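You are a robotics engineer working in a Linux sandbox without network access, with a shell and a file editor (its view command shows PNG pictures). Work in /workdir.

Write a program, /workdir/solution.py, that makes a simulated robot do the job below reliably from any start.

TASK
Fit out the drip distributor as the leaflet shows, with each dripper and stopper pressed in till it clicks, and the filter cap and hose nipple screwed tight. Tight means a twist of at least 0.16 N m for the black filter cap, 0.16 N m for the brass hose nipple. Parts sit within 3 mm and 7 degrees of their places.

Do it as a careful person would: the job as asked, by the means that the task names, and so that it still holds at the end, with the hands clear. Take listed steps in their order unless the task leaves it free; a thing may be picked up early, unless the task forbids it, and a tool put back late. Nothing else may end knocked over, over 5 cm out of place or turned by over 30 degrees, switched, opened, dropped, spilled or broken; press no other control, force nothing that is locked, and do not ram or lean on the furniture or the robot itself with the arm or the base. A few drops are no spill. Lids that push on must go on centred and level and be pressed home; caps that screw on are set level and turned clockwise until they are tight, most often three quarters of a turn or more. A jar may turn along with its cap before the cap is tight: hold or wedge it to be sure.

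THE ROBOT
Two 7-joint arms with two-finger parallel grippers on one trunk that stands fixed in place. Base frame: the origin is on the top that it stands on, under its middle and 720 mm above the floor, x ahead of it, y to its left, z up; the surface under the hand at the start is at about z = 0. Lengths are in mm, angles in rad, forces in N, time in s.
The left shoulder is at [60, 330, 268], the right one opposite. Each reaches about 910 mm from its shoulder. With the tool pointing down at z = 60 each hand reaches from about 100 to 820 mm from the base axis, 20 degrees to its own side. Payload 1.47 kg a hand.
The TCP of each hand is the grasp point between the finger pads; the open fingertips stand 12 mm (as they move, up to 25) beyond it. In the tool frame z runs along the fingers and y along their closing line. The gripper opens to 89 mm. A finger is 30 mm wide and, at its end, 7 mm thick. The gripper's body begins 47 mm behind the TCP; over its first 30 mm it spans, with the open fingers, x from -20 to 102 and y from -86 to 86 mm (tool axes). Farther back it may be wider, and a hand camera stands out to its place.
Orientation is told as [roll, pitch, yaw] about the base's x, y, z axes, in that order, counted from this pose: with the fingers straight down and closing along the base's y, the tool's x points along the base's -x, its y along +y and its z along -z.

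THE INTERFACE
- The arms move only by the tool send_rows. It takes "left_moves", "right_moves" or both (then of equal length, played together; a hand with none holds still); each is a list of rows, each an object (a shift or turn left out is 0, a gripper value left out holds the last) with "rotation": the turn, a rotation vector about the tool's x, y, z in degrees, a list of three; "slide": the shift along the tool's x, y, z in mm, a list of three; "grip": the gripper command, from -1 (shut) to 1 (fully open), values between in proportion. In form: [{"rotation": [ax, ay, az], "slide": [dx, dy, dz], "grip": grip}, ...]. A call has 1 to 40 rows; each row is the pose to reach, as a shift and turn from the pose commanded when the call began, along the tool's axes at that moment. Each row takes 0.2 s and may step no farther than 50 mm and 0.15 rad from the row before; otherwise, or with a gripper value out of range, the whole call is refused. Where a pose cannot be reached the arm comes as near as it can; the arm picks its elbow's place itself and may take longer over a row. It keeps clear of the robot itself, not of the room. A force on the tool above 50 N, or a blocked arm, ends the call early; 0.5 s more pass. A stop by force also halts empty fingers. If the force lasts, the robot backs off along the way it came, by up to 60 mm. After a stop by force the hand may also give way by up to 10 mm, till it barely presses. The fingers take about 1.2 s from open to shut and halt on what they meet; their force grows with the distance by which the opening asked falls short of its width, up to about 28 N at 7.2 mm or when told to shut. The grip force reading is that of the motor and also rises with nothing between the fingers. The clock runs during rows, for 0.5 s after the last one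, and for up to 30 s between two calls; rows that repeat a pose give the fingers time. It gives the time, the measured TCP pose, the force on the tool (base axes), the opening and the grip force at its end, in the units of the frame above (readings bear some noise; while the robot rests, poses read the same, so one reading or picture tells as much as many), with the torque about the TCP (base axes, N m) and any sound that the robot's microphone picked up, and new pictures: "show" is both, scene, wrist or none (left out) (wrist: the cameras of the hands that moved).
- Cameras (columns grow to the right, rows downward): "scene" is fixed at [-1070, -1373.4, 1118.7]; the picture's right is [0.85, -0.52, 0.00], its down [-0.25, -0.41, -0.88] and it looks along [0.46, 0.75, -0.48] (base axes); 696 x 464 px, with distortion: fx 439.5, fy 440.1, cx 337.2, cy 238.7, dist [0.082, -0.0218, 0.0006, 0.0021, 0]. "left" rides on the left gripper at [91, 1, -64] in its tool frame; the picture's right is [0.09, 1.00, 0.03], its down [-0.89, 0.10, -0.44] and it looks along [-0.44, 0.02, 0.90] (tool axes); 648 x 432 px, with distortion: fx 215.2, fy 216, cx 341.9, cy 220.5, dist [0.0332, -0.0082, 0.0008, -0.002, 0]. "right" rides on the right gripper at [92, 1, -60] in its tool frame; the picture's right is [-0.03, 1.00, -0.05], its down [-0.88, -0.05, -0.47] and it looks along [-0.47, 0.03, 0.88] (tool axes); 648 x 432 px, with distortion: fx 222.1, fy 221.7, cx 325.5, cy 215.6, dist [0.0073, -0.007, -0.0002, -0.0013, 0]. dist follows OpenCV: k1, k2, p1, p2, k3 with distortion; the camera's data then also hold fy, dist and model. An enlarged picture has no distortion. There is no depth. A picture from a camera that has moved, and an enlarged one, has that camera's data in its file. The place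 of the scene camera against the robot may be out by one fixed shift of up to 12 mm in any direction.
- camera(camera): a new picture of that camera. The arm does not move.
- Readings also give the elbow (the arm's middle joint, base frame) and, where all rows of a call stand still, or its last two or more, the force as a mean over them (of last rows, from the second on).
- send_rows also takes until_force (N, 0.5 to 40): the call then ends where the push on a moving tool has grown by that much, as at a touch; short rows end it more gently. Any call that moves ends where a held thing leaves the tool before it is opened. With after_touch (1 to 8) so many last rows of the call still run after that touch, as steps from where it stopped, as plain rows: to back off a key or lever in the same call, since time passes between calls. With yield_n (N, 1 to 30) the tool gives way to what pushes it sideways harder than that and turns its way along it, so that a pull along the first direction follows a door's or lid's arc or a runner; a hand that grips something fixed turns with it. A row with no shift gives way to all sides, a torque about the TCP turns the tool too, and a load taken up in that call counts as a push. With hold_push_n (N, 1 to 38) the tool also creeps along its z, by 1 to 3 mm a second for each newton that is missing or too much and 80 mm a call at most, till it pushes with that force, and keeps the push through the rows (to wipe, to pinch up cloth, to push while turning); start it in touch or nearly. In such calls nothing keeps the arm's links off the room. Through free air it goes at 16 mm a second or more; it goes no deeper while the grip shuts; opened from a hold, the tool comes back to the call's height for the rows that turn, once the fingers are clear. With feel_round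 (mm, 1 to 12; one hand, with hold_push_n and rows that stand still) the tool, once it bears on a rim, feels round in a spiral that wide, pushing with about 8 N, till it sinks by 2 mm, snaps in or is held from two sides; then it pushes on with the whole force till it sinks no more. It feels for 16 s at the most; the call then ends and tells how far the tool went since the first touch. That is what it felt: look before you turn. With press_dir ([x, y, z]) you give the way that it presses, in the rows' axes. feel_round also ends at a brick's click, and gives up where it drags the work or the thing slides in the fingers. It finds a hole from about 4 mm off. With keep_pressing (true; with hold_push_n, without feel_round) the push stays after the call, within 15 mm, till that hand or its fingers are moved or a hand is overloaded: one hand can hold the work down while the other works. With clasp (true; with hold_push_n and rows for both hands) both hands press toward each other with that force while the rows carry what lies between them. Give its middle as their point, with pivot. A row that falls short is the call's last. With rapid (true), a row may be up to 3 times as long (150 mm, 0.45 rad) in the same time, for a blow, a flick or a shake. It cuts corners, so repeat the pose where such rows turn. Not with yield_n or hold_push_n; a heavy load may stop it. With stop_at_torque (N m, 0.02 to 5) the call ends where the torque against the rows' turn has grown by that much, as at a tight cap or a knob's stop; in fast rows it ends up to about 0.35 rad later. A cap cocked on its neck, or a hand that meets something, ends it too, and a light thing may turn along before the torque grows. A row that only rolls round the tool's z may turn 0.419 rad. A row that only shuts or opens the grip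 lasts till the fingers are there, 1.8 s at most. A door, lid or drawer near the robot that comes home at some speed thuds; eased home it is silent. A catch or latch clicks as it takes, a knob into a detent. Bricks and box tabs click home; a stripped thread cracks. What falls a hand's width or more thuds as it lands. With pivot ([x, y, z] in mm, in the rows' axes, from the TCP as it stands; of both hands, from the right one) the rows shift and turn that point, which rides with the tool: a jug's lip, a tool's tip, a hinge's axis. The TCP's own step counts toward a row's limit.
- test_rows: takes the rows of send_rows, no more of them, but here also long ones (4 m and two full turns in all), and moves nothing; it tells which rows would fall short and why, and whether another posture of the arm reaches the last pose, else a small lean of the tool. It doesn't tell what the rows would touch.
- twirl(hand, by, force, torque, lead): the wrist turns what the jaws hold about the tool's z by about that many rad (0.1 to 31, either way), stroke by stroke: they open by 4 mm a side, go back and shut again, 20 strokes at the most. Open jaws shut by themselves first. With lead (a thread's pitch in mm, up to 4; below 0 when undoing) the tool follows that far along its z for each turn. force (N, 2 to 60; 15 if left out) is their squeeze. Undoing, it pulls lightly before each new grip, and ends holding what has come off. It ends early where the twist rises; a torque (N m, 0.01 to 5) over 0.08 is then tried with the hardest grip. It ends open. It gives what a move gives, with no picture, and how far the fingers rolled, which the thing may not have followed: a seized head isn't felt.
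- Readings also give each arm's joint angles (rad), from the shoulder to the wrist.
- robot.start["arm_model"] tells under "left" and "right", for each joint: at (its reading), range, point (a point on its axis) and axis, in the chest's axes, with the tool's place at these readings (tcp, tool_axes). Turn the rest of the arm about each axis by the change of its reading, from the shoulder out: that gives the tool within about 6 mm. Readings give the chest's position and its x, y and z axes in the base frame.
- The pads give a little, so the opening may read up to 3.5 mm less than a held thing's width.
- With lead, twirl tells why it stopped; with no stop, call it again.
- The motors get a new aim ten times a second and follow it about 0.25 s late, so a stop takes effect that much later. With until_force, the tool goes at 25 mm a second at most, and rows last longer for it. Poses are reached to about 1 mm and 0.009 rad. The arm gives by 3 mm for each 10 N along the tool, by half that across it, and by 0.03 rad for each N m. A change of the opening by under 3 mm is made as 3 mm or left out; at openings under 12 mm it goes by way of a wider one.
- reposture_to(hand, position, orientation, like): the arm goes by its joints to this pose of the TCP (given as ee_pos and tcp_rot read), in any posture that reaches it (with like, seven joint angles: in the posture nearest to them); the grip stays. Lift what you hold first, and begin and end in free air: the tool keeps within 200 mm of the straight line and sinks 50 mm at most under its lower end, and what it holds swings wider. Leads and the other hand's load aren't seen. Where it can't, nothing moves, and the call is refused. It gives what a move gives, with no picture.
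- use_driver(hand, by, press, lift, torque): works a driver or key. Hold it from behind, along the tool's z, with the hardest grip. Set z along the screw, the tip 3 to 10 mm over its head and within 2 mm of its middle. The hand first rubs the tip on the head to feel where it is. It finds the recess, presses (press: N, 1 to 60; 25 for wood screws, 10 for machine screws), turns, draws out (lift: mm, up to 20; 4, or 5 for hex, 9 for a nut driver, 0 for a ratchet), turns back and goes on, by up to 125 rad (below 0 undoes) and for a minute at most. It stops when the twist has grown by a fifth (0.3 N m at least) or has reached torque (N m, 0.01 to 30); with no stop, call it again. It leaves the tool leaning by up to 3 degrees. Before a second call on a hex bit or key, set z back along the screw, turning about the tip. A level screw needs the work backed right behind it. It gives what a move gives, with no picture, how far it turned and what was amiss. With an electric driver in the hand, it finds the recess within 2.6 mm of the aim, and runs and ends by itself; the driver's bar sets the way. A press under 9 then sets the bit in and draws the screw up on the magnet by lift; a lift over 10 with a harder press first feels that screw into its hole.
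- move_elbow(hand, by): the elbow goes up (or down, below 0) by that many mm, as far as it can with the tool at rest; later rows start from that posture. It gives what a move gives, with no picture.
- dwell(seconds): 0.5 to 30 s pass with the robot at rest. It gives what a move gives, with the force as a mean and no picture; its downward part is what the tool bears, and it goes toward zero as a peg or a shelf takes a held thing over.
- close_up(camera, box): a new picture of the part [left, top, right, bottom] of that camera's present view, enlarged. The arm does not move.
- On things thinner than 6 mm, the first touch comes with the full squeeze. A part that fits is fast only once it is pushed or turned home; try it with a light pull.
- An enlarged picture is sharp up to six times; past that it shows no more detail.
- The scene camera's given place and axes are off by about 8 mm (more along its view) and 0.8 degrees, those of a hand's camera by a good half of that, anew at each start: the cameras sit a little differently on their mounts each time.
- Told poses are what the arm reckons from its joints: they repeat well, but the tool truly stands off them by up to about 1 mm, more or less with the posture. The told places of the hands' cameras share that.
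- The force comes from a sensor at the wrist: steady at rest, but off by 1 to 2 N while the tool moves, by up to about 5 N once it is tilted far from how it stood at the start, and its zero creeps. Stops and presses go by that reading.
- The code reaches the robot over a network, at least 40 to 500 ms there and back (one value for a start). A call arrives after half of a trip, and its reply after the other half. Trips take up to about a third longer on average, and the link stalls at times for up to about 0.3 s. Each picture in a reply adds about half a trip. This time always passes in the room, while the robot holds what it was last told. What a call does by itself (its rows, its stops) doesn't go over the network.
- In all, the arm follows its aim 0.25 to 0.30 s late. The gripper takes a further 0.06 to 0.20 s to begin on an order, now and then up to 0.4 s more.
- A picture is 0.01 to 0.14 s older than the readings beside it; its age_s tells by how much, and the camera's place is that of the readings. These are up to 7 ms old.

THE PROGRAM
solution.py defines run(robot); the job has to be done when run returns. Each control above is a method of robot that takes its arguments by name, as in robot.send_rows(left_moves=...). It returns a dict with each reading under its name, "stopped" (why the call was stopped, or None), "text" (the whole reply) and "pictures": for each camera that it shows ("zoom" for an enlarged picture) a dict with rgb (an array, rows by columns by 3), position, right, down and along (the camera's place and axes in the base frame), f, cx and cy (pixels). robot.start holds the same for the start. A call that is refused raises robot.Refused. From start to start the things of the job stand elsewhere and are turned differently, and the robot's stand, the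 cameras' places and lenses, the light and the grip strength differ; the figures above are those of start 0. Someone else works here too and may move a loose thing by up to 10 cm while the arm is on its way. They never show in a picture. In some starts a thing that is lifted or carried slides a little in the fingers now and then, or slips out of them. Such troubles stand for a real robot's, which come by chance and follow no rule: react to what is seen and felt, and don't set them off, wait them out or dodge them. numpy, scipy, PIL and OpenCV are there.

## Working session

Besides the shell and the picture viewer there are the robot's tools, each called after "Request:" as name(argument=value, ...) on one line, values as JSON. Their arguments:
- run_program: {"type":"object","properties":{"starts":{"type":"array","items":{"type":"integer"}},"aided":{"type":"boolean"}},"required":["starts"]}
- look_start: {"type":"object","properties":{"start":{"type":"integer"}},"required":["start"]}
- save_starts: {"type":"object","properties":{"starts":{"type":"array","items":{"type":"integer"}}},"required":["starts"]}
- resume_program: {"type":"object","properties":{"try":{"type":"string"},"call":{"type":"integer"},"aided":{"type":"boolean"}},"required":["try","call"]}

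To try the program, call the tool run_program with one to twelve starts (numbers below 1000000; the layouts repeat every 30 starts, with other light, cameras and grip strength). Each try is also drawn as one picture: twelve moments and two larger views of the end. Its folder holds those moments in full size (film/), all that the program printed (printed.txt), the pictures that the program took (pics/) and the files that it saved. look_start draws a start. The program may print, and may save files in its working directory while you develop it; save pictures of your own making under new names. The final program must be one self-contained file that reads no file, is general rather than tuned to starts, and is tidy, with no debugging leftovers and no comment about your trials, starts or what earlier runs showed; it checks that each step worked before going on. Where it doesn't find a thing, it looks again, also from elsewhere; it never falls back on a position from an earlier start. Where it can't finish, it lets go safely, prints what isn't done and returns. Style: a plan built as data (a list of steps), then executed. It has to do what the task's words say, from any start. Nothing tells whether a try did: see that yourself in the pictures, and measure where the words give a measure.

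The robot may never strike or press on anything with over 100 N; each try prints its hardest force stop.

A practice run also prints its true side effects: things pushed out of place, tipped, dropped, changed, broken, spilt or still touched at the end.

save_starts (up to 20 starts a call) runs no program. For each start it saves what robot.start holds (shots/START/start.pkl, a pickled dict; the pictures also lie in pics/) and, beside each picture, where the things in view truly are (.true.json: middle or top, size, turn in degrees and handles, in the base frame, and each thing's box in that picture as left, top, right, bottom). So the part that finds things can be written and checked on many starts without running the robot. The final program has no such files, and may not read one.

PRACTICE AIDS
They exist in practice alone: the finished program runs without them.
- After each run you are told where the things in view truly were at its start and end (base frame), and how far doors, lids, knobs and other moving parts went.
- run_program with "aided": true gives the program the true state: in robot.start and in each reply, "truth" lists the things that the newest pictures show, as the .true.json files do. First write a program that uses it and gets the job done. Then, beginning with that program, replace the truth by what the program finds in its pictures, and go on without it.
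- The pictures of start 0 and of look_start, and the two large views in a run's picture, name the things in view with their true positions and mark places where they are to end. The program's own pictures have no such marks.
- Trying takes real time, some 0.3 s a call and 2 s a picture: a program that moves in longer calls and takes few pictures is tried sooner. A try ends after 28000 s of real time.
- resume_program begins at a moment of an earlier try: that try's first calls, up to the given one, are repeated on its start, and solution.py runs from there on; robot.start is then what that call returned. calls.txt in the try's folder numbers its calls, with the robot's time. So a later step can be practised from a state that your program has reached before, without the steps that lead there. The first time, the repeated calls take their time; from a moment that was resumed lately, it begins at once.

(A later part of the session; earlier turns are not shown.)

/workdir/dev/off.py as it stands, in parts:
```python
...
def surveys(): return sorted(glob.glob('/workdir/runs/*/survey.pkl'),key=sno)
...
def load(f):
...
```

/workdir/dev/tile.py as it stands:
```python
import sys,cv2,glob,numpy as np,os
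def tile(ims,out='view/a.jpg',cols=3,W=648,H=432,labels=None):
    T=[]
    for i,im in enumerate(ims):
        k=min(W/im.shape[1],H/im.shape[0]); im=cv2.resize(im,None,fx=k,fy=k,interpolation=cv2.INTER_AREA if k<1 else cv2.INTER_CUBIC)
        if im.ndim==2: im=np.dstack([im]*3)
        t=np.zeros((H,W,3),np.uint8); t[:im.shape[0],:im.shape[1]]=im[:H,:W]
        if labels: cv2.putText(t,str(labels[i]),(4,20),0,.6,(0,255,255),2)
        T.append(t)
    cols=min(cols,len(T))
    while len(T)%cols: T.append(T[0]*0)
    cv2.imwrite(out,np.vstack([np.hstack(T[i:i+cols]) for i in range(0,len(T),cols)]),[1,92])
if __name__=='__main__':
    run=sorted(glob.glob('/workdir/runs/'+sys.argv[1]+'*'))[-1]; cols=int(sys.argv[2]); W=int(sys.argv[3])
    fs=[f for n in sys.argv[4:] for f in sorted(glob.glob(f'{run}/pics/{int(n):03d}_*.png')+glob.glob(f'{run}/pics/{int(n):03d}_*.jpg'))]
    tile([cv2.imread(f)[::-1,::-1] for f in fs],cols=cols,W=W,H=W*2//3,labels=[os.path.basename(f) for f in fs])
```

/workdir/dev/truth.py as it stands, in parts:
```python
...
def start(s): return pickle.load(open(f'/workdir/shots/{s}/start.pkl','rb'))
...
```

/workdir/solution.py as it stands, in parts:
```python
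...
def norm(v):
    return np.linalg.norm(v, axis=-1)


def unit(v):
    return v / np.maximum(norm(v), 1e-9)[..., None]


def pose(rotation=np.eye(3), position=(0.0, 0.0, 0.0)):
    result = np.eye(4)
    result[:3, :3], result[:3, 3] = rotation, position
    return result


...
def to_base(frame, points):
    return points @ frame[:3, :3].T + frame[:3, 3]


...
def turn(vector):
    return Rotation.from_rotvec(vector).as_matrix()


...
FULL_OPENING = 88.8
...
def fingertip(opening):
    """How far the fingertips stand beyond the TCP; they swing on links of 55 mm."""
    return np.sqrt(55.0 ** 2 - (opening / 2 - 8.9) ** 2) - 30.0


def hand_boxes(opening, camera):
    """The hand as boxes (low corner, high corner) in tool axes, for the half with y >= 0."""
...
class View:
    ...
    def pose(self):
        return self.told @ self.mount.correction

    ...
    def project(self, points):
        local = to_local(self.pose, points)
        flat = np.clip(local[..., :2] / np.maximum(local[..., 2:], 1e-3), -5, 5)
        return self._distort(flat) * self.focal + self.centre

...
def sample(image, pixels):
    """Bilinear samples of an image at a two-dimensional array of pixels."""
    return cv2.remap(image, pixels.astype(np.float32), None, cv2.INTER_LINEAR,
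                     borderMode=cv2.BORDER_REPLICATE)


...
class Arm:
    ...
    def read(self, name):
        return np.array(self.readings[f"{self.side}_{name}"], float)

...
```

View /workdir/view/a.jpg

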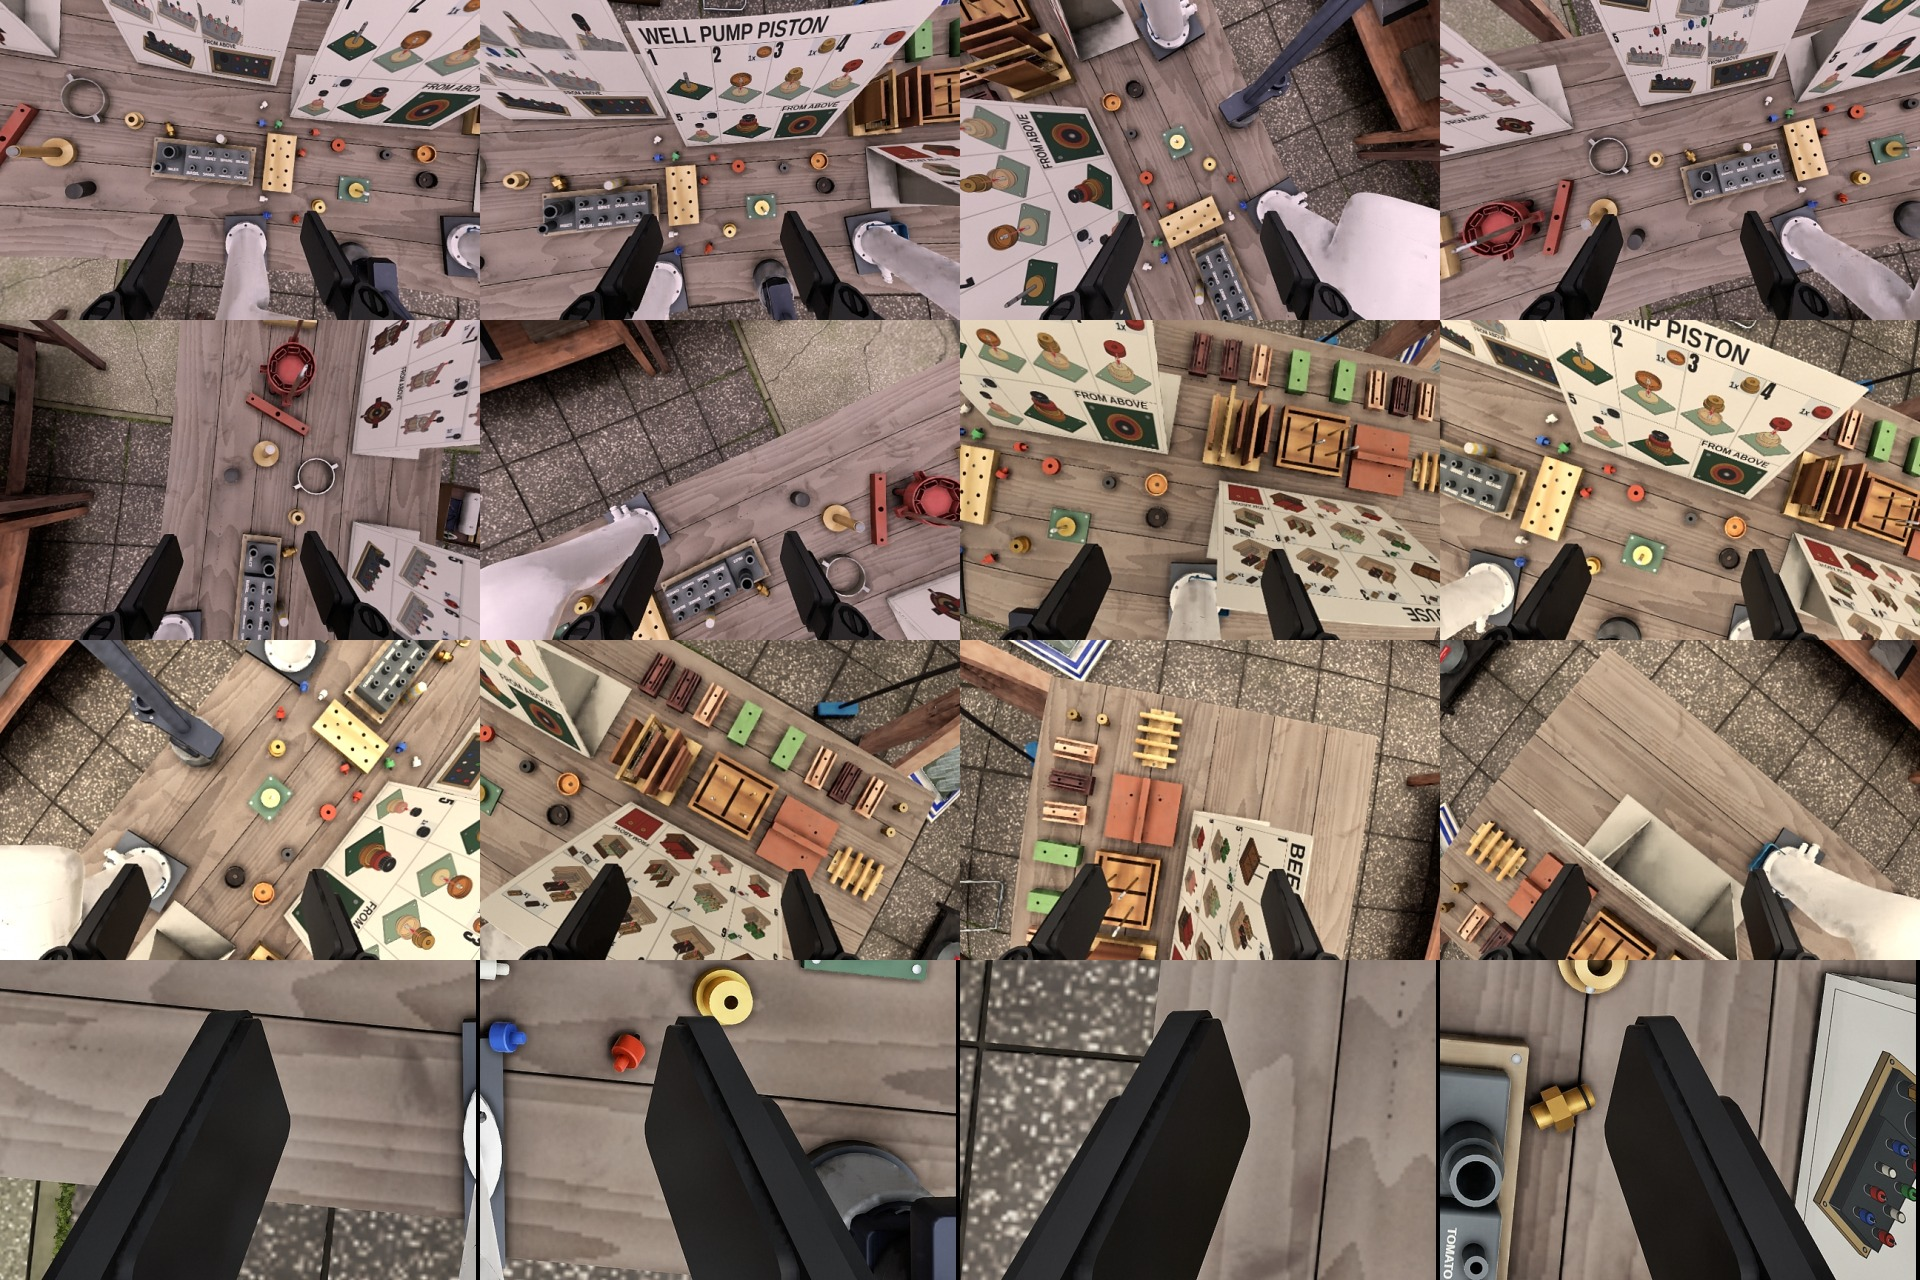

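Request:
run_program(starts=[3,5,7,8,9,15,16,21,25,28], aided=true)

```text
start 3: the program ran to its end; ended at 86 s after 62 calls; force stops 0; side effects: none; picture: runs/010_start3/film.png
truly, at the start (base frame, mm): mesh filter middle [27.0, 549.0, 20.0], turned 148.0 degrees; red dripper middle [376.0, 205.0, 4.0], turned -100.0 degrees; green dripper middle [184.0, 82.0, 4.0], turned -133.0 degrees; white stopper middle [327.0, 103.0, 2.0], turned -77.0 degrees; white stopper middle [277.0, 53.0, 2.0], turned 96.0 degrees; red dripper middle [47.0, 158.0, 4.0], turned -118.0 degrees; black filter cap middle [203.0, 612.0, 13.0], turned -5.0 degrees; brass hose nipple middle [318.0, 520.0, 6.0], turned -85.0 degrees; drip distributor leaflet middle [559.0, 468.0, 137.0], turned -79.0 degrees; pump piston leaflet middle [521.0, -52.0, 137.0], turned -85.0 degrees; red valve disc middle [331.0, 29.0, -1.0], turned -67.0 degrees; black piston nut middle [379.0, -126.0, 2.0], turned -109.0 degrees; steel hoop middle [306.0, 753.0, 2.0], turned -108.0 degrees; brass spreader middle [148.0, 16.0, 5.0], turned -141.0 degrees; new leather middle [348.0, -242.0, 0.0], turned -116.0 degrees
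truly, at the end (base frame, mm): mesh filter middle [27.0, 549.0, 20.0], turned 148.0 degrees; red dripper middle [376.0, 205.0, 4.0], turned -100.0 degrees; green dripper middle [184.0, 82.0, 4.0], turned -133.0 degrees; white stopper middle [327.0, 103.0, 2.0], turned -77.0 degrees; white stopper middle [277.0, 53.0, 2.0], turned 96.0 degrees; red dripper middle [47.0, 158.0, 4.0], turned -118.0 degrees; black filter cap middle [203.0, 612.0, 13.0], turned -5.0 degrees; brass hose nipple middle [318.0, 520.0, 6.0], turned -85.0 degrees; pressing plate middle [146.0, 823.0, 45.0], turned -63.0 degrees
72

start 5: the program ran to its end; ended at 74 s after 60 calls; force stops 0; side effects: none; picture: runs/010_start5/film.png
truly, at the start (base frame, mm): mesh filter middle [37.0, 523.0, 17.0], turned 140.0 degrees; red dripper middle [359.0, 91.0, 1.0], turned 77.0 degrees; green dripper middle [79.0, 205.0, 1.0], turned 155.0 degrees; red dripper middle [272.0, 82.0, 1.0], turned -131.0 degrees; blue dripper middle [91.0, 138.0, 2.0], turned 62.0 degrees; white stopper middle [133.0, 94.0, 0.0], turned 70.0 degrees; red dripper middle [439.0, 268.0, 1.0], turned -31.0 degrees; blue dripper middle [232.0, 252.0, 1.0], turned -91.0 degrees; black filter cap middle [345.0, 319.0, 10.0], turned 16.0 degrees; brass hose nipple middle [333.0, 494.0, 4.0], turned -31.0 degrees; pump piston leaflet middle [528.0, -16.0, 123.0], turned -83.0 degrees; red valve disc middle [363.0, 17.0, -3.0], turned -58.0 degrees; brass spreader middle [261.0, 24.0, 3.0], turned -71.0 degrees; black piston nut middle [376.0, -83.0, 0.0], turned -74.0 degrees; drip distributor leaflet middle [480.0, 548.0, 123.0], turned -78.0 degrees; new leather middle [352.0, -175.0,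 -1.0], turned -25.0 degrees
truly, at the end (base frame, mm): mesh filter middle [37.0, 523.0, 17.0], turned 140.0 degrees; red dripper middle [359.0, 91.0, 1.0], turned 77.0 degrees; green dripper middle [79.0, 205.0, 1.0], turned 155.0 degrees; red dripper middle [272.0, 82.0, 1.0], turned -131.0 degrees; blue dripper middle [91.0, 138.0, 2.0], turned 62.0 degrees; white stopper middle [133.0, 94.0, 0.0], turned 70.0 degrees; red dripper middle [439.0, 268.0, 1.0], turned -31.0 degrees; blue dripper middle [232.0, 252.0, 1.0], turned -91.0 degrees; black filter cap middle [345.0, 319.0, 10.0], turned 16.0 degrees; brass hose nipple middle [333.0, 494.0, 4.0], turned -31.0 degrees; pressing plate middle [157.0, 765.0, 40.0], turned -51.0 degrees
65

start 7: the program ran to its end; ended at 60 s after 59 calls; force stops 0; side effects: none; picture: runs/010_start7/film.png
truly, at the start (base frame, mm): mesh filter middle [249.0, 170.0, 25.0], turned -21.0 degrees; red dripper middle [380.0, -94.0, 8.0], turned 45.0 degrees; green dripper middle [303.0, -254.0, 9.0], turned 126.0 degrees; white stopper middle [234.0, -75.0, 7.0], turned -15.0 degrees; red dripper middle [130.0, -77.0, 9.0], turned 97.0 degrees; blue dripper middle [314.0, -175.0, 9.0], turned -20.0 degrees; white stopper middle [215.0, -207.0, 7.0], turned 150.0 degrees; red dripper middle [10.0, -183.0, 9.0], turned 76.0 degrees; blue dripper middle [334.0, -92.0, 9.0], turned -80.0 degrees; black filter cap middle [28.0, 197.0, 17.0], turned 35.0 degrees; brass hose nipple middle [302.0, 273.0, 11.0], turned -60.0 degrees; drip distributor leaflet middle [548.0, 181.0, 129.0], turned -90.0 degrees; pump piston leaflet middle [458.0, -355.0, 129.0], turned -86.0 degrees; red valve disc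 middle [266.0, -331.0, 4.0], turned -58.0 degrees; brass spreader middle [155.0, -228.0, 9.0], turned -119.0 degrees; black piston nut middle [228.0, -391.0, 6.0], turned -100.0 degrees
truly, at the end (base frame, mm): mesh filter middle [249.0, 170.0, 25.0], turned -21.0 degrees; green dripper middle [303.0, -254.0, 9.0], turned 126.0 degrees; red dripper middle [130.0, -77.0, 9.0], turned 97.0 degrees; blue dripper middle [314.0, -175.0, 9.0], turned -20.0 degrees; white stopper middle [215.0, -207.0, 7.0], turned 150.0 degrees; red dripper middle [10.0, -183.0, 9.0], turned 76.0 degrees; blue dripper middle [334.0, -92.0, 9.0], turned -80.0 degrees; black filter cap middle [28.0, 197.0, 17.0], turned 35.0 degrees; brass hose nipple middle [302.0, 273.0, 11.0], turned -60.0 degrees; berry press pan middle [133.0, 756.0, 95.0], turned -86.0 degrees; split leather middle [125.0, -623.0, 5.0], turned -131.0 degrees; pressing plate middle [112.0, 492.0, 44.0], turned -86.0 degrees; red yoke middle [198.0, 580.0, 7.0], turned -4.0 degrees
59

start 8: the program ran to its end; ended at 66 s after 55 calls; force stops 0; side effects: none; picture: runs/010_start8/film.png
truly, at the start (base frame, mm): mesh filter middle [185.0, -97.0, 17.0], turned -85.0 degrees; red dripper middle [111.0, -554.0, 1.0], turned -78.0 degrees; green dripper middle [91.0, -489.0, 1.0], turned -5.0 degrees; white stopper middle [267.0, -615.0, -1.0], turned 93.0 degrees; red dripper middle [317.0, -570.0, 1.0], turned 166.0 degrees; blue dripper middle [377.0, -431.0, 1.0], turned -140.0 degrees; white stopper middle [367.0, -600.0, -1.0], turned 74.0 degrees; red dripper middle [243.0, -434.0, 0.0], turned 46.0 degrees; blue dripper middle [373.0, -557.0, 1.0], turned -1.0 degrees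; brass hose nipple middle [331.0, -152.0, 3.0], turned 80.0 degrees; brass spreader middle [161.0, -644.0, 1.0], turned -80.0 degrees; red valve disc middle [303.0, -694.0, -4.0], turned -107.0 degrees; black piston nut middle [287.0, -806.0, -1.0], turned -141.0 degrees; new leather middle [361.0, -820.0, -3.0], turned -37.0 degrees; drip distributor leaflet middle [589.0, -118.0, 125.0], turned -90.0 degrees; split leather middle [282.0, -934.0, -3.0], turned -53.0 degrees
truly, at the end (base frame, mm): mesh filter middle [185.0, -97.0, 17.0], turned -85.0 degrees; red dripper middle [111.0, -554.0, 1.0], turned -78.0 degrees; green dripper middle [91.0, -489.0, 1.0], turned -5.0 degrees; white stopper middle [267.0, -615.0, -1.0], turned 93.0 degrees; red dripper middle [317.0, -570.0, 1.0], turned 166.0 degrees; blue dripper middle [377.0, -431.0, 1.0], turned -140.0 degrees; white stopper middle [367.0, -600.0, -1.0], turned 74.0 degrees; red dripper middle [243.0, -434.0, 0.0], turned 46.0 degrees; blue dripper middle [373.0, -557.0, 1.0], turned -1.0 degrees; black filter cap middle [107.0, -249.0, 9.0], turned -8.0 degrees; brass hose nipple middle [331.0, -152.0, 3.0], turned 80.0 degrees; brass spreader middle [161.0, -644.0, 1.0], turned -80.0 degrees
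58

start 9: the program ran to its end; ended at 58 s after 55 calls; force stops 0; side effects: none; picture: runs/010_start9/film.png
truly, at the start (base frame, mm): mesh filter middle [177.0, 66.0, 21.0], turned -47.0 degrees; red dripper middle [-21.0, -481.0, 5.0], turned 89.0 degrees; green dripper middle [338.0, -587.0, 5.0], turned -132.0 degrees; white stopper middle [242.0, -608.0, 3.0], turned -13.0 degrees; red dripper middle [215.0, -518.0, 17.0], turned -138.0 degrees; blue dripper middle [87.0, -484.0, 5.0], turned -120.0 degrees; white stopper middle [345.0, -521.0, 3.0], turned -135.0 degrees; red dripper middle [74.0, -431.0, 5.0], turned -91.0 degrees; blue dripper middle [56.0, -564.0, 5.0], turned 103.0 degrees; black filter cap middle [328.0, -113.0, 13.0], turned 18.0 degrees; brass hose nipple middle [308.0, -205.0, 7.0], turned 150.0 degrees; steel hoop middle [391.0, 95.0, 3.0], turned -143.0 degrees; drip distributor leaflet middle [592.0, -254.0, 126.0], turned -78.0 degrees; brass spreader middle [113.0, -642.0, 5.0], turned -106.0 degrees; black piston nut middle [241.0, -737.0, 3.0], turned -126.0 degrees; split leather middle [165.0, -908.0, 1.0], turned -38.0 degrees
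truly, at the end (base frame, mm): mesh filter middle [177.0, 66.0, 21.0], turned -47.0 degrees; red dripper middle [-21.0, -481.0, 5.0], turned 89.0 degrees; green dripper middle [338.0, -587.0, 5.0], turned -132.0 degrees; white stopper middle [242.0, -608.0, 3.0], turned -13.0 degrees; red dripper middle [215.0, -518.0, 17.0], turned -138.0 degrees; blue dripper middle [87.0, -484.0, 5.0], turned -120.0 degrees; white stopper middle [345.0, -521.0, 3.0], turned -135.0 degrees; red dripper middle [74.0, -431.0, 5.0], turned -91.0 degrees; blue dripper middle [56.0, -564.0, 5.0], turned 103.0 degrees; black filter cap middle [328.0, -113.0, 13.0], turned 18.0 degrees; brass hose nipple middle [308.0, -205.0, 7.0], turned 150.0 degrees; brass spreader middle [113.0, -642.0, 5.0], turned -106.0 degrees
54

start 15: the program ran to its end; ended at 61 s after 55 calls; force stops 0; side effects: none; picture: runs/010_start15/film.png
truly, at the start (base frame, mm): mesh filter middle [268.0, -98.0, 22.0], turned -115.0 degrees; red dripper middle [225.0, -641.0, 4.0], turned -29.0 degrees; green dripper middle [31.0, -536.0, 5.0], turned -99.0 degrees; white stopper middle [305.0, -675.0, 2.0], turned -47.0 degrees; red dripper middle [123.0, -653.0, 5.0], turned -63.0 degrees; blue dripper middle [123.0, -518.0, 5.0], turned 61.0 degrees; white stopper middle [381.0, -644.0, 3.0], turned -157.0 degrees; red dripper middle [378.0, -699.0, 6.0], turned 142.0 degrees; blue dripper middle [413.0, -507.0, 6.0], turned -163.0 degrees; black filter cap middle [49.0, -237.0, 14.0], turned -143.0 degrees; brass hose nipple middle [434.0, -324.0, 7.0], turned -87.0 degrees; steel hoop middle [427.0, 42.0, 2.0], turned -55.0 degrees; brass spreader middle [208.0, -745.0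, 4.0], turned -117.0 degrees; pressing plate middle [225.0, 66.0, 41.0], turned -104.0 degrees; drip distributor leaflet middle [600.0, -280.0, 136.0], turned -85.0 degrees; red valve disc middle [301.0, -730.0, -1.0], turned -90.0 degrees
truly, at the end (base frame, mm): mesh filter middle [268.0, -98.0, 22.0], turned -115.0 degrees; red dripper middle [225.0, -641.0, 4.0], turned -29.0 degrees; green dripper middle [31.0, -536.0, 5.0], turned -99.0 degrees; white stopper middle [305.0, -675.0, 2.0], turned -47.0 degrees; red dripper middle [123.0, -653.0, 5.0], turned -63.0 degrees; blue dripper middle [123.0, -518.0, 5.0], turned 61.0 degrees; white stopper middle [381.0, -644.0, 3.0], turned -157.0 degrees; red dripper middle [378.0, -699.0, 6.0], turned 142.0 degrees; blue dripper middle [413.0, -507.0, 6.0], turned -163.0 degrees; black filter cap middle [49.0, -237.0, 14.0], turned -143.0 degrees; brass hose nipple middle [434.0, -324.0, 7.0], turned -87.0 degrees; brass spreader middle [208.0, -745.0, 4.0], turned -117.0 degrees
57

start 16: the program ran to its end; ended at 58 s after 59 calls; force stops 0; side effects: none; picture: runs/010_start16/film.png
truly, at the start (base frame, mm): mesh filter middle [82.0, 736.0, 19.0], turned 106.0 degrees; red dripper middle [442.0, 221.0, 1.0], turned 178.0 degrees; green dripper middle [2.0, 203.0, 1.0], turned 103.0 degrees; white stopper middle [129.0, 250.0, -1.0], turned 16.0 degrees; red dripper middle [169.0, 128.0, 1.0], turned 96.0 degrees; blue dripper middle [379.0, 267.0, 1.0], turned -13.0 degrees; white stopper middle [271.0, 100.0, -1.0], turned 93.0 degrees; red dripper middle [210.0, 263.0, 8.0], turned 48.0 degrees; blue dripper middle [380.0, 200.0, 1.0], turned -24.0 degrees; black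 filter cap middle [326.0, 477.0, 11.0], turned 93.0 degrees; brass hose nipple middle [367.0, 337.0, 3.0], turned 114.0 degrees; drip distributor leaflet middle [551.0, 503.0, 126.0], turned -99.0 degrees; pump piston leaflet middle [532.0, -7.0, 126.0], turned -86.0 degrees; black piston nut middle [391.0, -17.0, -2.0], turned -91.0 degrees; red valve disc middle [303.0, 20.0, -4.0], turned -61.0 degrees; brass spreader middle [197.0, 56.0, 1.0], turned -97.0 degrees
truly, at the end (base frame, mm): mesh filter middle [82.0, 736.0, 19.0], turned 106.0 degrees; green dripper middle [2.0, 203.0, 1.0], turned 103.0 degrees; white stopper middle [129.0, 250.0, -1.0], turned 16.0 degrees; red dripper middle [169.0, 128.0, 1.0], turned 96.0 degrees; blue dripper middle [379.0, 267.0, 1.0], turned -13.0 degrees; blue dripper middle [380.0, 200.0, 1.0], turned -24.0 degrees; black filter cap middle [326.0, 477.0, 11.0], turned 93.0 degrees; brass hose nipple middle [367.0, 337.0, 3.0], turned 114.0 degrees
57

start 21: the program ran to its end; ended at 56 s after 58 calls; force stops 0; side effects: none; picture: runs/010_start21/film.png
truly, at the start (base frame, mm): mesh filter middle [124.0, -133.0, 19.0], turned 145.0 degrees; red dripper middle [69.0, -460.0, 1.0], turned 47.0 degrees; green dripper middle [302.0, -549.0, 1.0], turned 149.0 degrees; white stopper middle [416.0, -454.0, -1.0], turned 161.0 degrees; red dripper middle [365.0, -526.0, 1.0], turned 155.0 degrees; blue dripper middle [247.0, -423.0, 3.0], turned 29.0 degrees; white stopper middle [379.0, -406.0, -1.0], turned -114.0 degrees; red dripper middle [377.0, -602.0, 1.0], turned -28.0 degrees; blue dripper middle [44.0, -570.0, 1.0], turned 101.0 degrees; black filter cap middle [336.0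, -98.0, 10.0], turned 93.0 degrees; brass hose nipple middle [189.0, -50.0, 3.0], turned -4.0 degrees; drip distributor leaflet middle [554.0, -215.0, 130.0], turned -83.0 degrees; brass spreader middle [161.0, -622.0, 0.0], turned -138.0 degrees; black piston nut middle [276.0, -740.0, -2.0], turned -93.0 degrees; red valve disc middle [262.0, -668.0, -5.0], turned -56.0 degrees; steel hoop middle [371.0, 144.0, -2.0], turned -46.0 degrees
truly, at the end (base frame, mm): mesh filter middle [124.0, -133.0, 19.0], turned 145.0 degrees; red dripper middle [69.0, -460.0, 1.0], turned 47.0 degrees; green dripper middle [302.0, -549.0, 1.0], turned 149.0 degrees; white stopper middle [416.0, -454.0, -1.0], turned 161.0 degrees; red dripper middle [365.0, -526.0, 1.0], turned 155.0 degrees; blue dripper middle [247.0, -423.0, 3.0], turned 29.0 degrees; white stopper middle [379.0, -406.0, -1.0], turned -114.0 degrees; red dripper middle [377.0, -602.0, 1.0], turned -28.0 degrees; blue dripper middle [44.0, -570.0, 1.0], turned 101.0 degrees; black filter cap middle [336.0, -98.0, 10.0], turned 93.0 degrees; brass hose nipple middle [189.0, -50.0, 3.0], turned -4.0 degrees; brass spreader middle [161.0, -622.0, 0.0], turned -138.0 degrees
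53

start 25: the program crashed; ended at 8 s after 4 calls; force stops 0; side effects: none; picture: runs/010_start25/film.png
truly, at the start (base frame, mm): mesh filter middle [176.0, 774.0, 22.0], turned 110.0 degrees; green dripper middle [322.0, 277.0, 3.0], turned 7.0 degrees; white stopper middle [344.0, 92.0, 1.0], turned -94.0 degrees; red dripper middle [456.0, 261.0, 3.0], turned 138.0 degrees; blue dripper middle [181.0, 277.0, 14.0], turned -6.0 degrees; white stopper middle [395.0, 274.0, 1.0], turned -25.0 degrees; red dripper middle [3.0, 210.0, 3.0], turned -166.0 degrees; black filter cap middle [362.0, 564.0, 13.0], turned -55.0 degrees; brass hose nipple middle [105.0, 727.0, 6.0], turned -67.0 degrees; pump piston leaflet middle [489.0, -29.0, 116.0], turned -92.0 degrees; red valve disc middle [289.0, 74.0, -2.0], turned -81.0 degrees; black piston nut middle [315.0, -52.0, 0.0], turned -57.0 degrees; brass spreader middle [197.0, 62.0, 3.0], turned -137.0 degrees; drip distributor leaflet middle [597.0, 482.0, 116.0], turned -91.0 degrees; new leather middle [271.0, -217.0, -1.0], turned -110.0 degrees; split leather middle [187.0, -163.0, -1.0], turned -35.0 degrees
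truly, at the end (base frame, mm): mesh filter middle [176.0, 774.0, 22.0], turned 110.0 degrees; green dripper middle [322.0, 277.0, 3.0], turned 7.0 degrees; white stopper middle [344.0, 92.0, 1.0], turned -94.0 degrees; red dripper middle [456.0, 261.0, 3.0], turned 138.0 degrees; blue dripper middle [181.0, 277.0, 14.0], turned -6.0 degrees; white stopper middle [395.0, 274.0, 1.0], turned -25.0 degrees; red dripper middle [3.0, 210.0, 3.0], turned -166.0 degrees; black filter cap middle [362.0, 564.0, 13.0], turned -55.0 degrees; brass hose nipple middle [105.0, 727.0, 6.0], turned -67.0 degrees; drip distributor leaflet middle [597.0, 482.0, 116.0], turned -91.0 degrees
Traceback (most recent call last):
  File "solution.py", line 501, in run
    park(A['right'],-1)
    ~~~~^^^^^^^^^^^^^^^
  File "solution.py", line 500, in park
    def park(a,s): a.travel_to_any([pose(attitude(90*s),[60,s*680,420])])
                   ~~~~~~~~~~~~~~~^^^^^^^^^^^^^^^^^^^^^^^^^^^^^^^^^^^^^^^
  File "solution.py", line 478, in travel_to_any
    self.travel(postures[best])
    ~~~~~~~~~~~^^^^^^^^^^^^^^^^
  File "solution.py", line 469, in travel
    self._hop(start, end)
    ~~~~~~~~~^^^^^^^^^^^^
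  File "solution.py", line 458, in _hop
    return self._hop((start + end) / 2, end)
           ~~~~~~~~~^^^^^^^^^^^^^^^^^^^^^^^^
  File "solution.py", line 463, in _hop
    raise Trouble(f"the {self.side} arm was stopped: {reply['stopped']}")
<run_path>.Trouble: the right arm was stopped: stopped (right hand): the arm was blocked; the commanded pose is now the measured one

start 28: the program ran to its end; ended at 88 s after 56 calls; force stops 0; side effects: none; picture: runs/010_start28/film.png
truly, at the start (base frame, mm): mesh filter middle [217.0, 25.0, 24.0], turned 130.0 degrees; red dripper middle [333.0, -545.0, 7.0], turned 113.0 degrees; green dripper middle [410.0, -587.0, 7.0], turned 45.0 degrees; white stopper middle [147.0, -507.0, 5.0], turned 84.0 degrees; red dripper middle [145.0, -454.0, 7.0], turned -83.0 degrees; blue dripper middle [268.0, -533.0, 7.0], turned 152.0 degrees; white stopper middle [232.0, -418.0, 5.0], turned 108.0 degrees; red dripper middle [462.0, -424.0, 7.0], turned 172.0 degrees; blue dripper middle [198.0, -584.0, 7.0], turned 180.0 degrees; black filter cap middle [53.0, -193.0, 16.0], turned 68.0 degrees; brass hose nipple middle [429.0, -214.0, 10.0], turned -153.0 degrees; drip distributor leaflet middle [611.0, -99.0, 140.0], turned -87.0 degrees; steel hoop middle [372.0, 184.0, 5.0], turned -91.0 degrees; brass spreader middle [285.0, -595.0, 7.0], turned -126.0 degrees; red valve disc middle [318.0, -661.0, 2.0], turned -68.0 degrees
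truly, at the end (base frame, mm): mesh filter middle [217.0, 25.0, 24.0], turned 130.0 degrees; red dripper middle [333.0, -545.0, 7.0], turned 113.0 degrees; green dripper middle [410.0, -587.0, 7.0], turned 45.0 degrees; white stopper middle [147.0, -507.0, 5.0], turned 84.0 degrees; red dripper middle [145.0, -454.0, 7.0], turned -83.0 degrees; blue dripper middle [268.0, -533.0, 7.0], turned 152.0 degrees; white stopper middle [232.0, -418.0, 5.0], turned 108.0 degrees; red dripper middle [462.0, -424.0, 7.0], turned 172.0 degrees; blue dripper middle [198.0, -584.0, 7.0], turned 180.0 degrees; black filter cap middle [53.0, -193.0, 16.0], turned 68.0 degrees; brass hose nipple middle [429.0, -214.0, 10.0], turned -153.0 degrees
68
```

```bash
cd /workdir; cat runs/010_start25/calls.txt; python3 -c "
exec(open('dev/off.py').read())
im=cv2.imread('runs/010_start25/film.png'); fs=sorted(glob.glob('runs/010_start25/film/*')); print(fs)
tile([cv2.imread(fs[i]) for i in (0,8,11)]+[im[600:,640:]],cols=2,W=600,H=400)
st=pickle.load(open('shots/25/start.pkl','rb')); print(st['right_joint angles'],st['left_joint angles'])
"
cat > dev/x5.py <<'E'
def run(robot):
    print(robot.start['text'])
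E
cp dev/x5.py solution.py
```

```text
1 1.5 s send_rows
2 2.9 s send_rows
3 5.3 s reposture_to
4 8.3 s reposture_to
['runs/010_start25/film/00_0s.png', 'runs/010_start25/film/01_0s.png', 'runs/010_start25/film/02_0s.png', 'runs/010_start25/film/03_5s.png', 'runs/010_start25/film/04_5s.png', 'runs/010_start25/film/05_5s.png', 'runs/010_start25/film/06_5s.png', 'runs/010_start25/film/07_5s.png', 'runs/010_start25/film/08_5s.png', 'runs/010_start25/film/09_8s.png', 'runs/010_start25/film/10_8s.png', 'runs/010_start25/film/11_8s.png']
[0.763, 0.056, 0.08, 1.836, -0.005, 1.248, -2.297] [-0.785, -0.405, 0.169, 2.176, 0.07, 1.365, 2.499]
```

View /workdir/view/a.jpg

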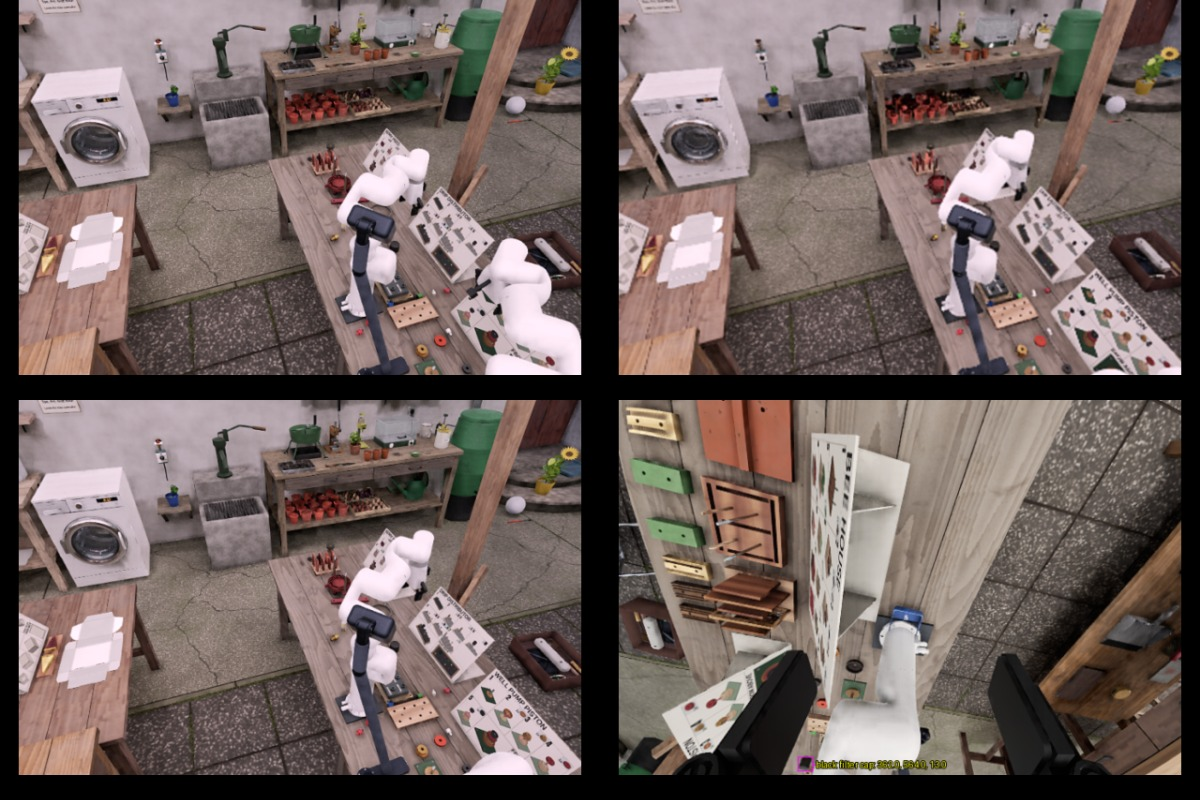

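Request:
resume_program(try="runs/010_start25", call=4)

```text
start 25: the program ran to its end; ended at 8 s after 0 calls; force stops 0; side effects: none; picture: runs/011_start25/film.png
truly, at the start (base frame, mm): mesh filter middle [176.0, 774.0, 22.0], turned 110.0 degrees; green dripper middle [322.0, 277.0, 3.0], turned 7.0 degrees; white stopper middle [344.0, 92.0, 1.0], turned -94.0 degrees; red dripper middle [456.0, 261.0, 3.0], turned 138.0 degrees; blue dripper middle [181.0, 277.0, 14.0], turned -6.0 degrees; white stopper middle [395.0, 274.0, 1.0], turned -25.0 degrees; red dripper middle [3.0, 210.0, 3.0], turned -166.0 degrees; black filter cap middle [362.0, 564.0, 13.0], turned -55.0 degrees; brass hose nipple middle [105.0, 727.0, 6.0], turned -67.0 degrees; pump piston leaflet middle [489.0, -29.0, 116.0], turned -92.0 degrees; red valve disc middle [289.0, 74.0, -2.0], turned -81.0 degrees; black piston nut middle [315.0, -52.0, 0.0], turned -57.0 degrees; brass spreader middle [197.0, 62.0, 3.0], turned -137.0 degrees; drip distributor leaflet middle [597.0, 482.0, 116.0], turned -91.0 degrees; new leather middle [271.0, -217.0, -1.0], turned -110.0 degrees; split leather middle [187.0, -163.0, -1.0], turned -35.0 degrees
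truly, at the end (base frame, mm): mesh filter middle [176.0, 774.0, 22.0], turned 110.0 degrees; green dripper middle [322.0, 277.0, 3.0], turned 7.0 degrees; white stopper middle [344.0, 92.0, 1.0], turned -94.0 degrees; red dripper middle [456.0, 261.0, 3.0], turned 138.0 degrees; blue dripper middle [181.0, 277.0, 14.0], turned -6.0 degrees; white stopper middle [395.0, 274.0, 1.0], turned -25.0 degrees; red dripper middle [3.0, 210.0, 3.0], turned -166.0 degrees; black filter cap middle [362.0, 564.0, 13.0], turned -55.0 degrees; brass hose nipple middle [105.0, 727.0, 6.0], turned -67.0 degrees; drip distributor leaflet middle [597.0, 482.0, 116.0], turned -91.0 degrees
clock: 8.3
left_ee_pos: [363.4, 527.3, 399.8]
left_tcp_rot: [-0.002, 0.0, 0.002]
left_contact_force: [-0.1, 0.1, 0.2]
left_torque: [-0.02, -0.01, 0.0]
left_width: 88.9
left_grip_force: 0.1
left_joint angles: [-0.789, -0.368, 0.161, 1.908, 0.059, 1.597, 2.506]
left_elbow: [26.0, 284.1, 560.1]
right_ee_pos: [103.1, -683.7, 420.3]
right_tcp_rot: [-0.01, 0.002, 1.794]
right_contact_force: [2.7, 0.2, 0.4]
right_torque: [-0.04, 0.28, 0.02]
right_width: 88.9
right_grip_force: 0.1
right_joint angles: [-1.597, -0.363, 0.105, 1.847, 0.047, 1.656, -0.148]
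right_elbow: [66.9, -275.2, 559.9]
the right upper arm leant on something, up to 91 N
chest position: [-0.0, 0.0, 268.2]
chest axes: [[1.0, 0.0, -0.0001], [0.0, 1.0, 0.0], [0.0001, 0.0, 1.0]]
hardest press of base, trunk or arm so far: 81 N
stops so far: 1
stopped (right hand): the arm was blocked; the commanded pose is now the measured one
```

```bash
cd /workdir
cat > src/25_fit.py <<'E'
def hand_mask(view, opening, grow=2.0):
    """The pixels of a view that the camera's own hand covers."""
    mask = np.zeros(view.rgb.shape[:2], np.uint8)
    for (low, high), side in itertools.product(hand_boxes(opening, np.zeros(3))[:6], (1, -1)):
        corners = np.array(list(itertools.product(*zip(low - grow, high + grow)))) * [1, side, 1]
        fill_hull(mask, view.project(to_base(view.tool, corners)))
    return mask > 0


def fill_hull(mask, pixels):
    cv2.fillConvexPoly(mask, cv2.convexHull(np.round(pixels * 8).astype(np.int32)), 1, shift=3)


def brightness(view):
    return view.rgb.astype(np.float32).mean(axis=2)


# ---------------------------------------------------------------- fitting outlines to pictures

@dataclass
class Marks:
    """Points on a model's edges, and where a picture shows those edges."""
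    view: View
    ends: np.ndarray
    share: np.ndarray
    normals: np.ndarray
    pixels: np.ndarray
    strength: np.ndarray = None

    def only(self, keep):
        arrays = (self.ends, self.share, self.normals, self.pixels)
        return Marks(self.view, *(array[keep] for array in arrays))

    def misfit(self, vertices):
        first, second = vertices[self.ends[:, 0]], vertices[self.ends[:, 1]]
        points = first + self.share[:, None] * (second - first)
        return ((self.view.project(points) - self.pixels) * self.normals).sum(axis=1)

    def snap(self, image, reach):
        """Move the marks to the nearest clear edge: a fall outward, or in colour any change."""
        steps = np.arange(-reach - 1, reach + 2)
        profile = sample(image, self.pixels[:, None] + steps[:, None] * self.normals[:, None])
        fall = profile[:, :-2] - profile[:, 2:]
        fall = norm(fall) if fall.ndim == 3 else fall
        near = np.exp(-0.7 * (steps[2:-2] / reach) ** 2)
        peak, rows = np.argmax(fall[:, 1:-1] * near, axis=1) + 1, np.arange(len(fall))
        before, top, after = (fall[rows, peak + i] for i in (-1, 0, 1))
        between = np.clip((after - before) / np.maximum(4 * top - 2 * (before + after), 1e-6), -1, 1)
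        self.pixels = self.pixels + (peak - reach + between)[:, None] * self.normals
        self.strength = np.clip(top / max(np.median(top), 1e-6), 0, 1)
        return self


def marks_along(view, vertices, ends, spacing=4.0):
    """Marks spread along edges that have the model's inside on their right."""
    pixels = view.project(vertices)
    span = pixels[ends[:, 1]] - pixels[ends[:, 0]]
    length = np.cumsum(norm(span))
    along = np.arange(0, length[-1], min(spacing, length[-1] / 12))
    edge = np.searchsorted(length, along, side="right")
    share = 1 - (length[edge] - along) / norm(span)[edge]
    marks = Marks(view, ends[edge], share, unit(span[edge, ::-1] * [1, -1]),
                  pixels[ends[edge, 0]] + share[:, None] * span[edge])
    return marks.only(((marks.pixels > 3) & (marks.pixels < view.size - 4)).all(axis=1))


def hull_marks(view, vertices, indices, spacing=4.0):
    """Marks round the outline of one convex piece of a model."""
    pixels = view.project(vertices[indices]).astype(np.float32)
    ring = np.asarray(indices)[cv2.convexHull(pixels, returnPoints=False).ravel()]
    return marks_along(view, vertices, np.column_stack([ring, np.roll(ring, -1)]), spacing)


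def softened(residuals, scale):
    """Residuals whose squares grow only slowly beyond `scale`, so that outliers do no harm."""
    return np.sign(residuals) * scale * np.sqrt(np.log1p((residuals / scale) ** 2))


def minimise(residuals, values):
    return least_squares(lambda change: residuals(values + change - 1), np.ones(len(values)),
                         diff_step=1e-4, x_scale="jac", max_nfev=12, ftol=1e-4).x + values - 1


# ---------------------------------------------------------------- calibrating the hand cameras

def crossing(view_a, bearings_a, view_b, bearings_b):
    """Where pairs of rays pass each other, and the angle by which they miss."""
    (a, ray_a), (b, ray_b) = ((view.pose[:3, 3], bearings @ view.pose[:3, :3].T)
                              for view, bearings in ((view_a, bearings_a), (view_b, bearings_b)))
    across = np.cross(ray_a, ray_b)
    reach = (np.cross(b - a, ray_b) * across).sum(axis=1) / np.maximum(norm(across) ** 2, 1e-9)
    return a + reach[:, None] * ray_a, unit(across) @ (b - a) / np.maximum(reach, 50)


def matched_features(views):
    """Spots seen in two views: a list of (view, bearings, other view, its bearings)."""
    sift, features, pairs = cv2.SIFT_create(2500, contrastThreshold=0.012), [], []
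    for view in views:
        free = ~hand_mask(view, FULL_OPENING, grow=7.0)
        spots, looks = sift.detectAndCompute(cv2.cvtColor(view.rgb, cv2.COLOR_RGB2GRAY),
                                             free.astype(np.uint8))
        features.append((view, view.bearings(np.array([s.pt for s in spots]) - 0.25), looks))
    for (view_a, at_a, looks_a), (view_b, at_b, looks_b) in itertools.combinations(features, 2):
        matches = cv2.BFMatcher().knnMatch(looks_a, looks_b, k=2)
        index = np.array([(best.queryIdx, best.trainIdx) for best, second in matches
                          if best.distance < 0.8 * second.distance], int).reshape(-1, 2)
        points, miss = crossing(view_a, at_a[index[:, 0]], view_b, at_b[index[:, 1]])
        index = index[(np.abs(miss) < 0.05) & (points[:, 2] > -900) & (points[:, 2] < 330)]
        if len(index) > 12:
            pairs.append((view_a, at_a[index[:, 0]], view_b, at_b[index[:, 1]]))
    return pairs


FT=[14.5,6.0,0.5]
def finger_edges(side):
    """The straight edges of an open finger's outline as the hand's camera sees it."""
    y, tip = FULL_OPENING / 2, fingertip(FULL_OPENING) - FT[2]
    ends = np.array([[-FT[0], y, tip - 30], [-FT[0], y, tip - 5], [-9, y, tip], [9, y, tip],
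                     [15, y + FT[1], tip - 5], [15, y + FT[1], tip - 16]])
    return ends[::side] * [1, side, 1]


def calibrate(mount, pairs, finger_views):
    """Correct a camera's place from its own fingers and from spots seen twice."""
    def apply(values):
        mount.correction = pose(turn(np.radians(values[3:])), values[:3])

    def residuals(values):
        apply(values)
        parts = [values / [5, 5, 5, 0.5, 0.5, 0.5]]
        parts += [softened(crossing(*pair)[1] * 220, reach / 8) for pair in pairs]
        parts += [0.15 * marks.strength * softened(marks.misfit(edges), reach / 4)
                  for marks, edges in fingers]
        return np.concatenate(parts)

    values = np.zeros(6)
    for reach in (70, 35, 12, 4):
        apply(values)
        fingers = []
        for side, view in finger_views:
            edges = to_base(view.tool, finger_edges(side))
            dark = -cv2.GaussianBlur(brightness(view), (0, 0), 1.5)
            marks = marks_along(view, edges, np.arange(6).reshape(3, 2))
            fingers.append((marks.snap(np.clip(dark, -90, -55) if reach > 20 else dark, reach), edges))
        values = minimise(residuals, values)
    apply(values)
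    return values, fingers


E
cat > dev/t1.py <<'E'
exec(open('dev/off.py').read())
for f in surveys():
    D=load(f)
    for s in('left','right'):
        t=time.time(); m=D['mount'][s]; pairs=matched_features(D['wide'][s]); F=list(zip((-1,1,-1,1),D['finger'][s]))
        def tz():
            P=np.vstack([crossing(*p)[0] for p in pairs]); z=P[:,2]; z=z[abs(z)<25]; c=np.median(z)
            for w in(6,3,2,2,2): c=z[abs(z-c)<w].mean()
            return round(c-D['table'],1)
        v0,_=calibrate(m,pairs,[]); z0=tz(); v1,fi=calibrate(m,[],F); z1=tz();e1=np.median(abs(np.concatenate([a.misfit(b) for a,b in fi])))
        v2,fi=calibrate(m,pairs,F); e=np.median(abs(np.concatenate([a.misfit(b) for a,b in fi])))
        print(D['no'],s[0],sum(len(p[1]) for p in pairs),v0-v2,v1-v2,z0,z1,tz(),e1.round(2),e.round(2),np.median(abs(np.concatenate([crossing(*p)[1]*220 for p in pairs]))).round(2),round(time.time()-t,1))
E
python3 dev/t1.py
```

```text
0 l 2771 [ 1.83 -0.96 -5.66 -0.01 -0.05  0.03] [-1.47 -0.76 -2.1   0.02  0.2  -0.37] 2.5 0.4 -3.7 0.18 1.18 0.3 1.4
0 r 2012 [ 0.52  0.66 -4.19  0.03 -0.01  0.02] [-0.21  0.12 -0.1   0.16  0.02 -0.1 ] 8.0 1.6 5.1 0.18 0.42 0.17 1.4
1 l 2113 [-0.02  0.55  4.29  0.04 -0.    0.  ] [-0.24 -0.92 -0.28 -0.08  0.12  0.11] -6.9 -2.9 -2.8 0.18 1.46 0.12 1.2
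1 r 1838 [ 0.87 -0.52 -4.99 -0.02 -0.02  0.02] [-0.78 -1.02  0.98 -0.38 -0.02 -0.55] 15.8 11.8 10.9 0.72 0.65 0.13 1.3
3 l 1623 [-0.24  0.94  5.48  0.06 -0.   -0.01] [-0.75  0.18 -0.22  0.22  0.28 -0.11] -5.7 1.9 -0.6 0.14 0.5 0.11 1.3
3 r 1653 [ 0.66  0.92 -6.51  0.03 -0.01  0.04] [-0.41  0.39  1.14 -0.58  0.16 -0.73] 5.4 9.5 -1.0 0.54 0.49 0.08 1.4
5 l 1418 [ 0.4   0.86  3.23  0.03 -0.01  0.01] [ 0.14  0.19 -0.13  0.19 -0.07  0.  ] 4.7 8.1 6.8 0.22 0.55 0.11 1.4
5 r 1416 [ 0.28  1.18 -5.1   0.04 -0.    0.01] [-0.13  0.12 -0.08  0.11  0.06 -0.  ] 15.5 6.1 8.8 0.18 0.32 0.1 1.3
7 l 959 [ 0.06  0.86  4.46  0.05 -0.01  0.  ] [-0.34 -0.16  0.2   0.04  0.01 -0.23] -5.5 -2.5 -1.5 0.14 0.19 0.2 1.4
7 r 1516 [ 0.38  1.23  3.01  0.05 -0.02  0.03] [ 0.08 -0.58  0.26 -0.28 -0.06 -0.02] -3.9 1.2 -1.8 0.23 0.42 0.11 1.3
8 l 1588 [-0.17  1.03 10.    0.05 -0.01  0.01] [-0.04  0.11 -0.18  0.2   0.03  0.04] -9.3 -1.7 -0.9 0.14 0.78 0.12 1.4
8 r 1439 [ 0.63  0.64 -0.86  0.04 -0.02  0.03] [ 0.41 -0.11  0.09 -0.05 -0.18  0.06] 1.3 1.0 0.1 0.12 0.26 0.18 1.4
9 l 1721 [ 0.59  1.37  2.97  0.06 -0.02  0.01] [ 0.24 -0.42  0.1  -0.1  -0.12  0.07] -1.9 -0.0 -0.1 0.18 1.17 0.16 1.4
9 r 2032 [ 0.19  0.73  2.31  0.05 -0.    0.01] [-0.34  0.22 -0.2   0.22  0.13 -0.06] -3.4 -4.3 -1.4 0.18 0.48 0.14 1.3
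15 l 1407 [ 1.22 -0.49 -6.32 -0.02 -0.02  0.03] [-0.23 -1.83 -1.39  0.24  0.13 -0.25] 5.8 -0.5 0.2 0.2 0.49 0.21 1.3
15 r 2049 [ 0.15  0.77  3.34  0.06 -0.01  0.01] [ 1.25 -1.21  0.28  0.13 -0.37  0.07] -3.9 0.3 -1.1 0.21 1.74 0.23 1.4
16 l 1642 [ 0.01  0.39 -1.83  0.02 -0.    0.  ] [-0.62 -0.29 -1.23  0.58  0.18 -0.12] 2.4 2.2 0.7 0.25 4.26 0.21 1.3
16 r 1341 [ 1.25  1.16 -9.7   0.01 -0.03 -0.01] [ 0.78  1.26  0.85 -0.01 -0.48 -0.52] 15.5 5.4 8.8 0.52 0.49 0.17 1.2
21 l 1682 [-0.05  0.58  1.56  0.03 -0.    0.  ] [-1.14 -1.21 -0.14 -0.03  0.31 -0.12] -1.1 -3.0 0.1 0.25 3.62 0.19 1.2
21 r 1888 [ -0.15  -0.26 -11.29  -0.02  -0.01   0.01] [-0.92  1.01  0.8   0.33  0.34  0.52] 10.5 -1.6 -0.7 0.39 4.41 0.21 1.4
28 l 1329 [ -2.3    2.14 -14.42   0.03   0.04  -0.01] [  6.25  -6.8  -18.78   0.54   0.     0.79] 16.4 12.4 0.8 1.14 0.39 0.16 1.4
28 r 1934 [ 0.28  1.15 -3.18  0.07 -0.    0.01] [-0.14 -0.01 -0.11  0.11  0.06 -0.01] 3.0 -0.5 -0.7 0.11 0.56 0.16 1.2
```

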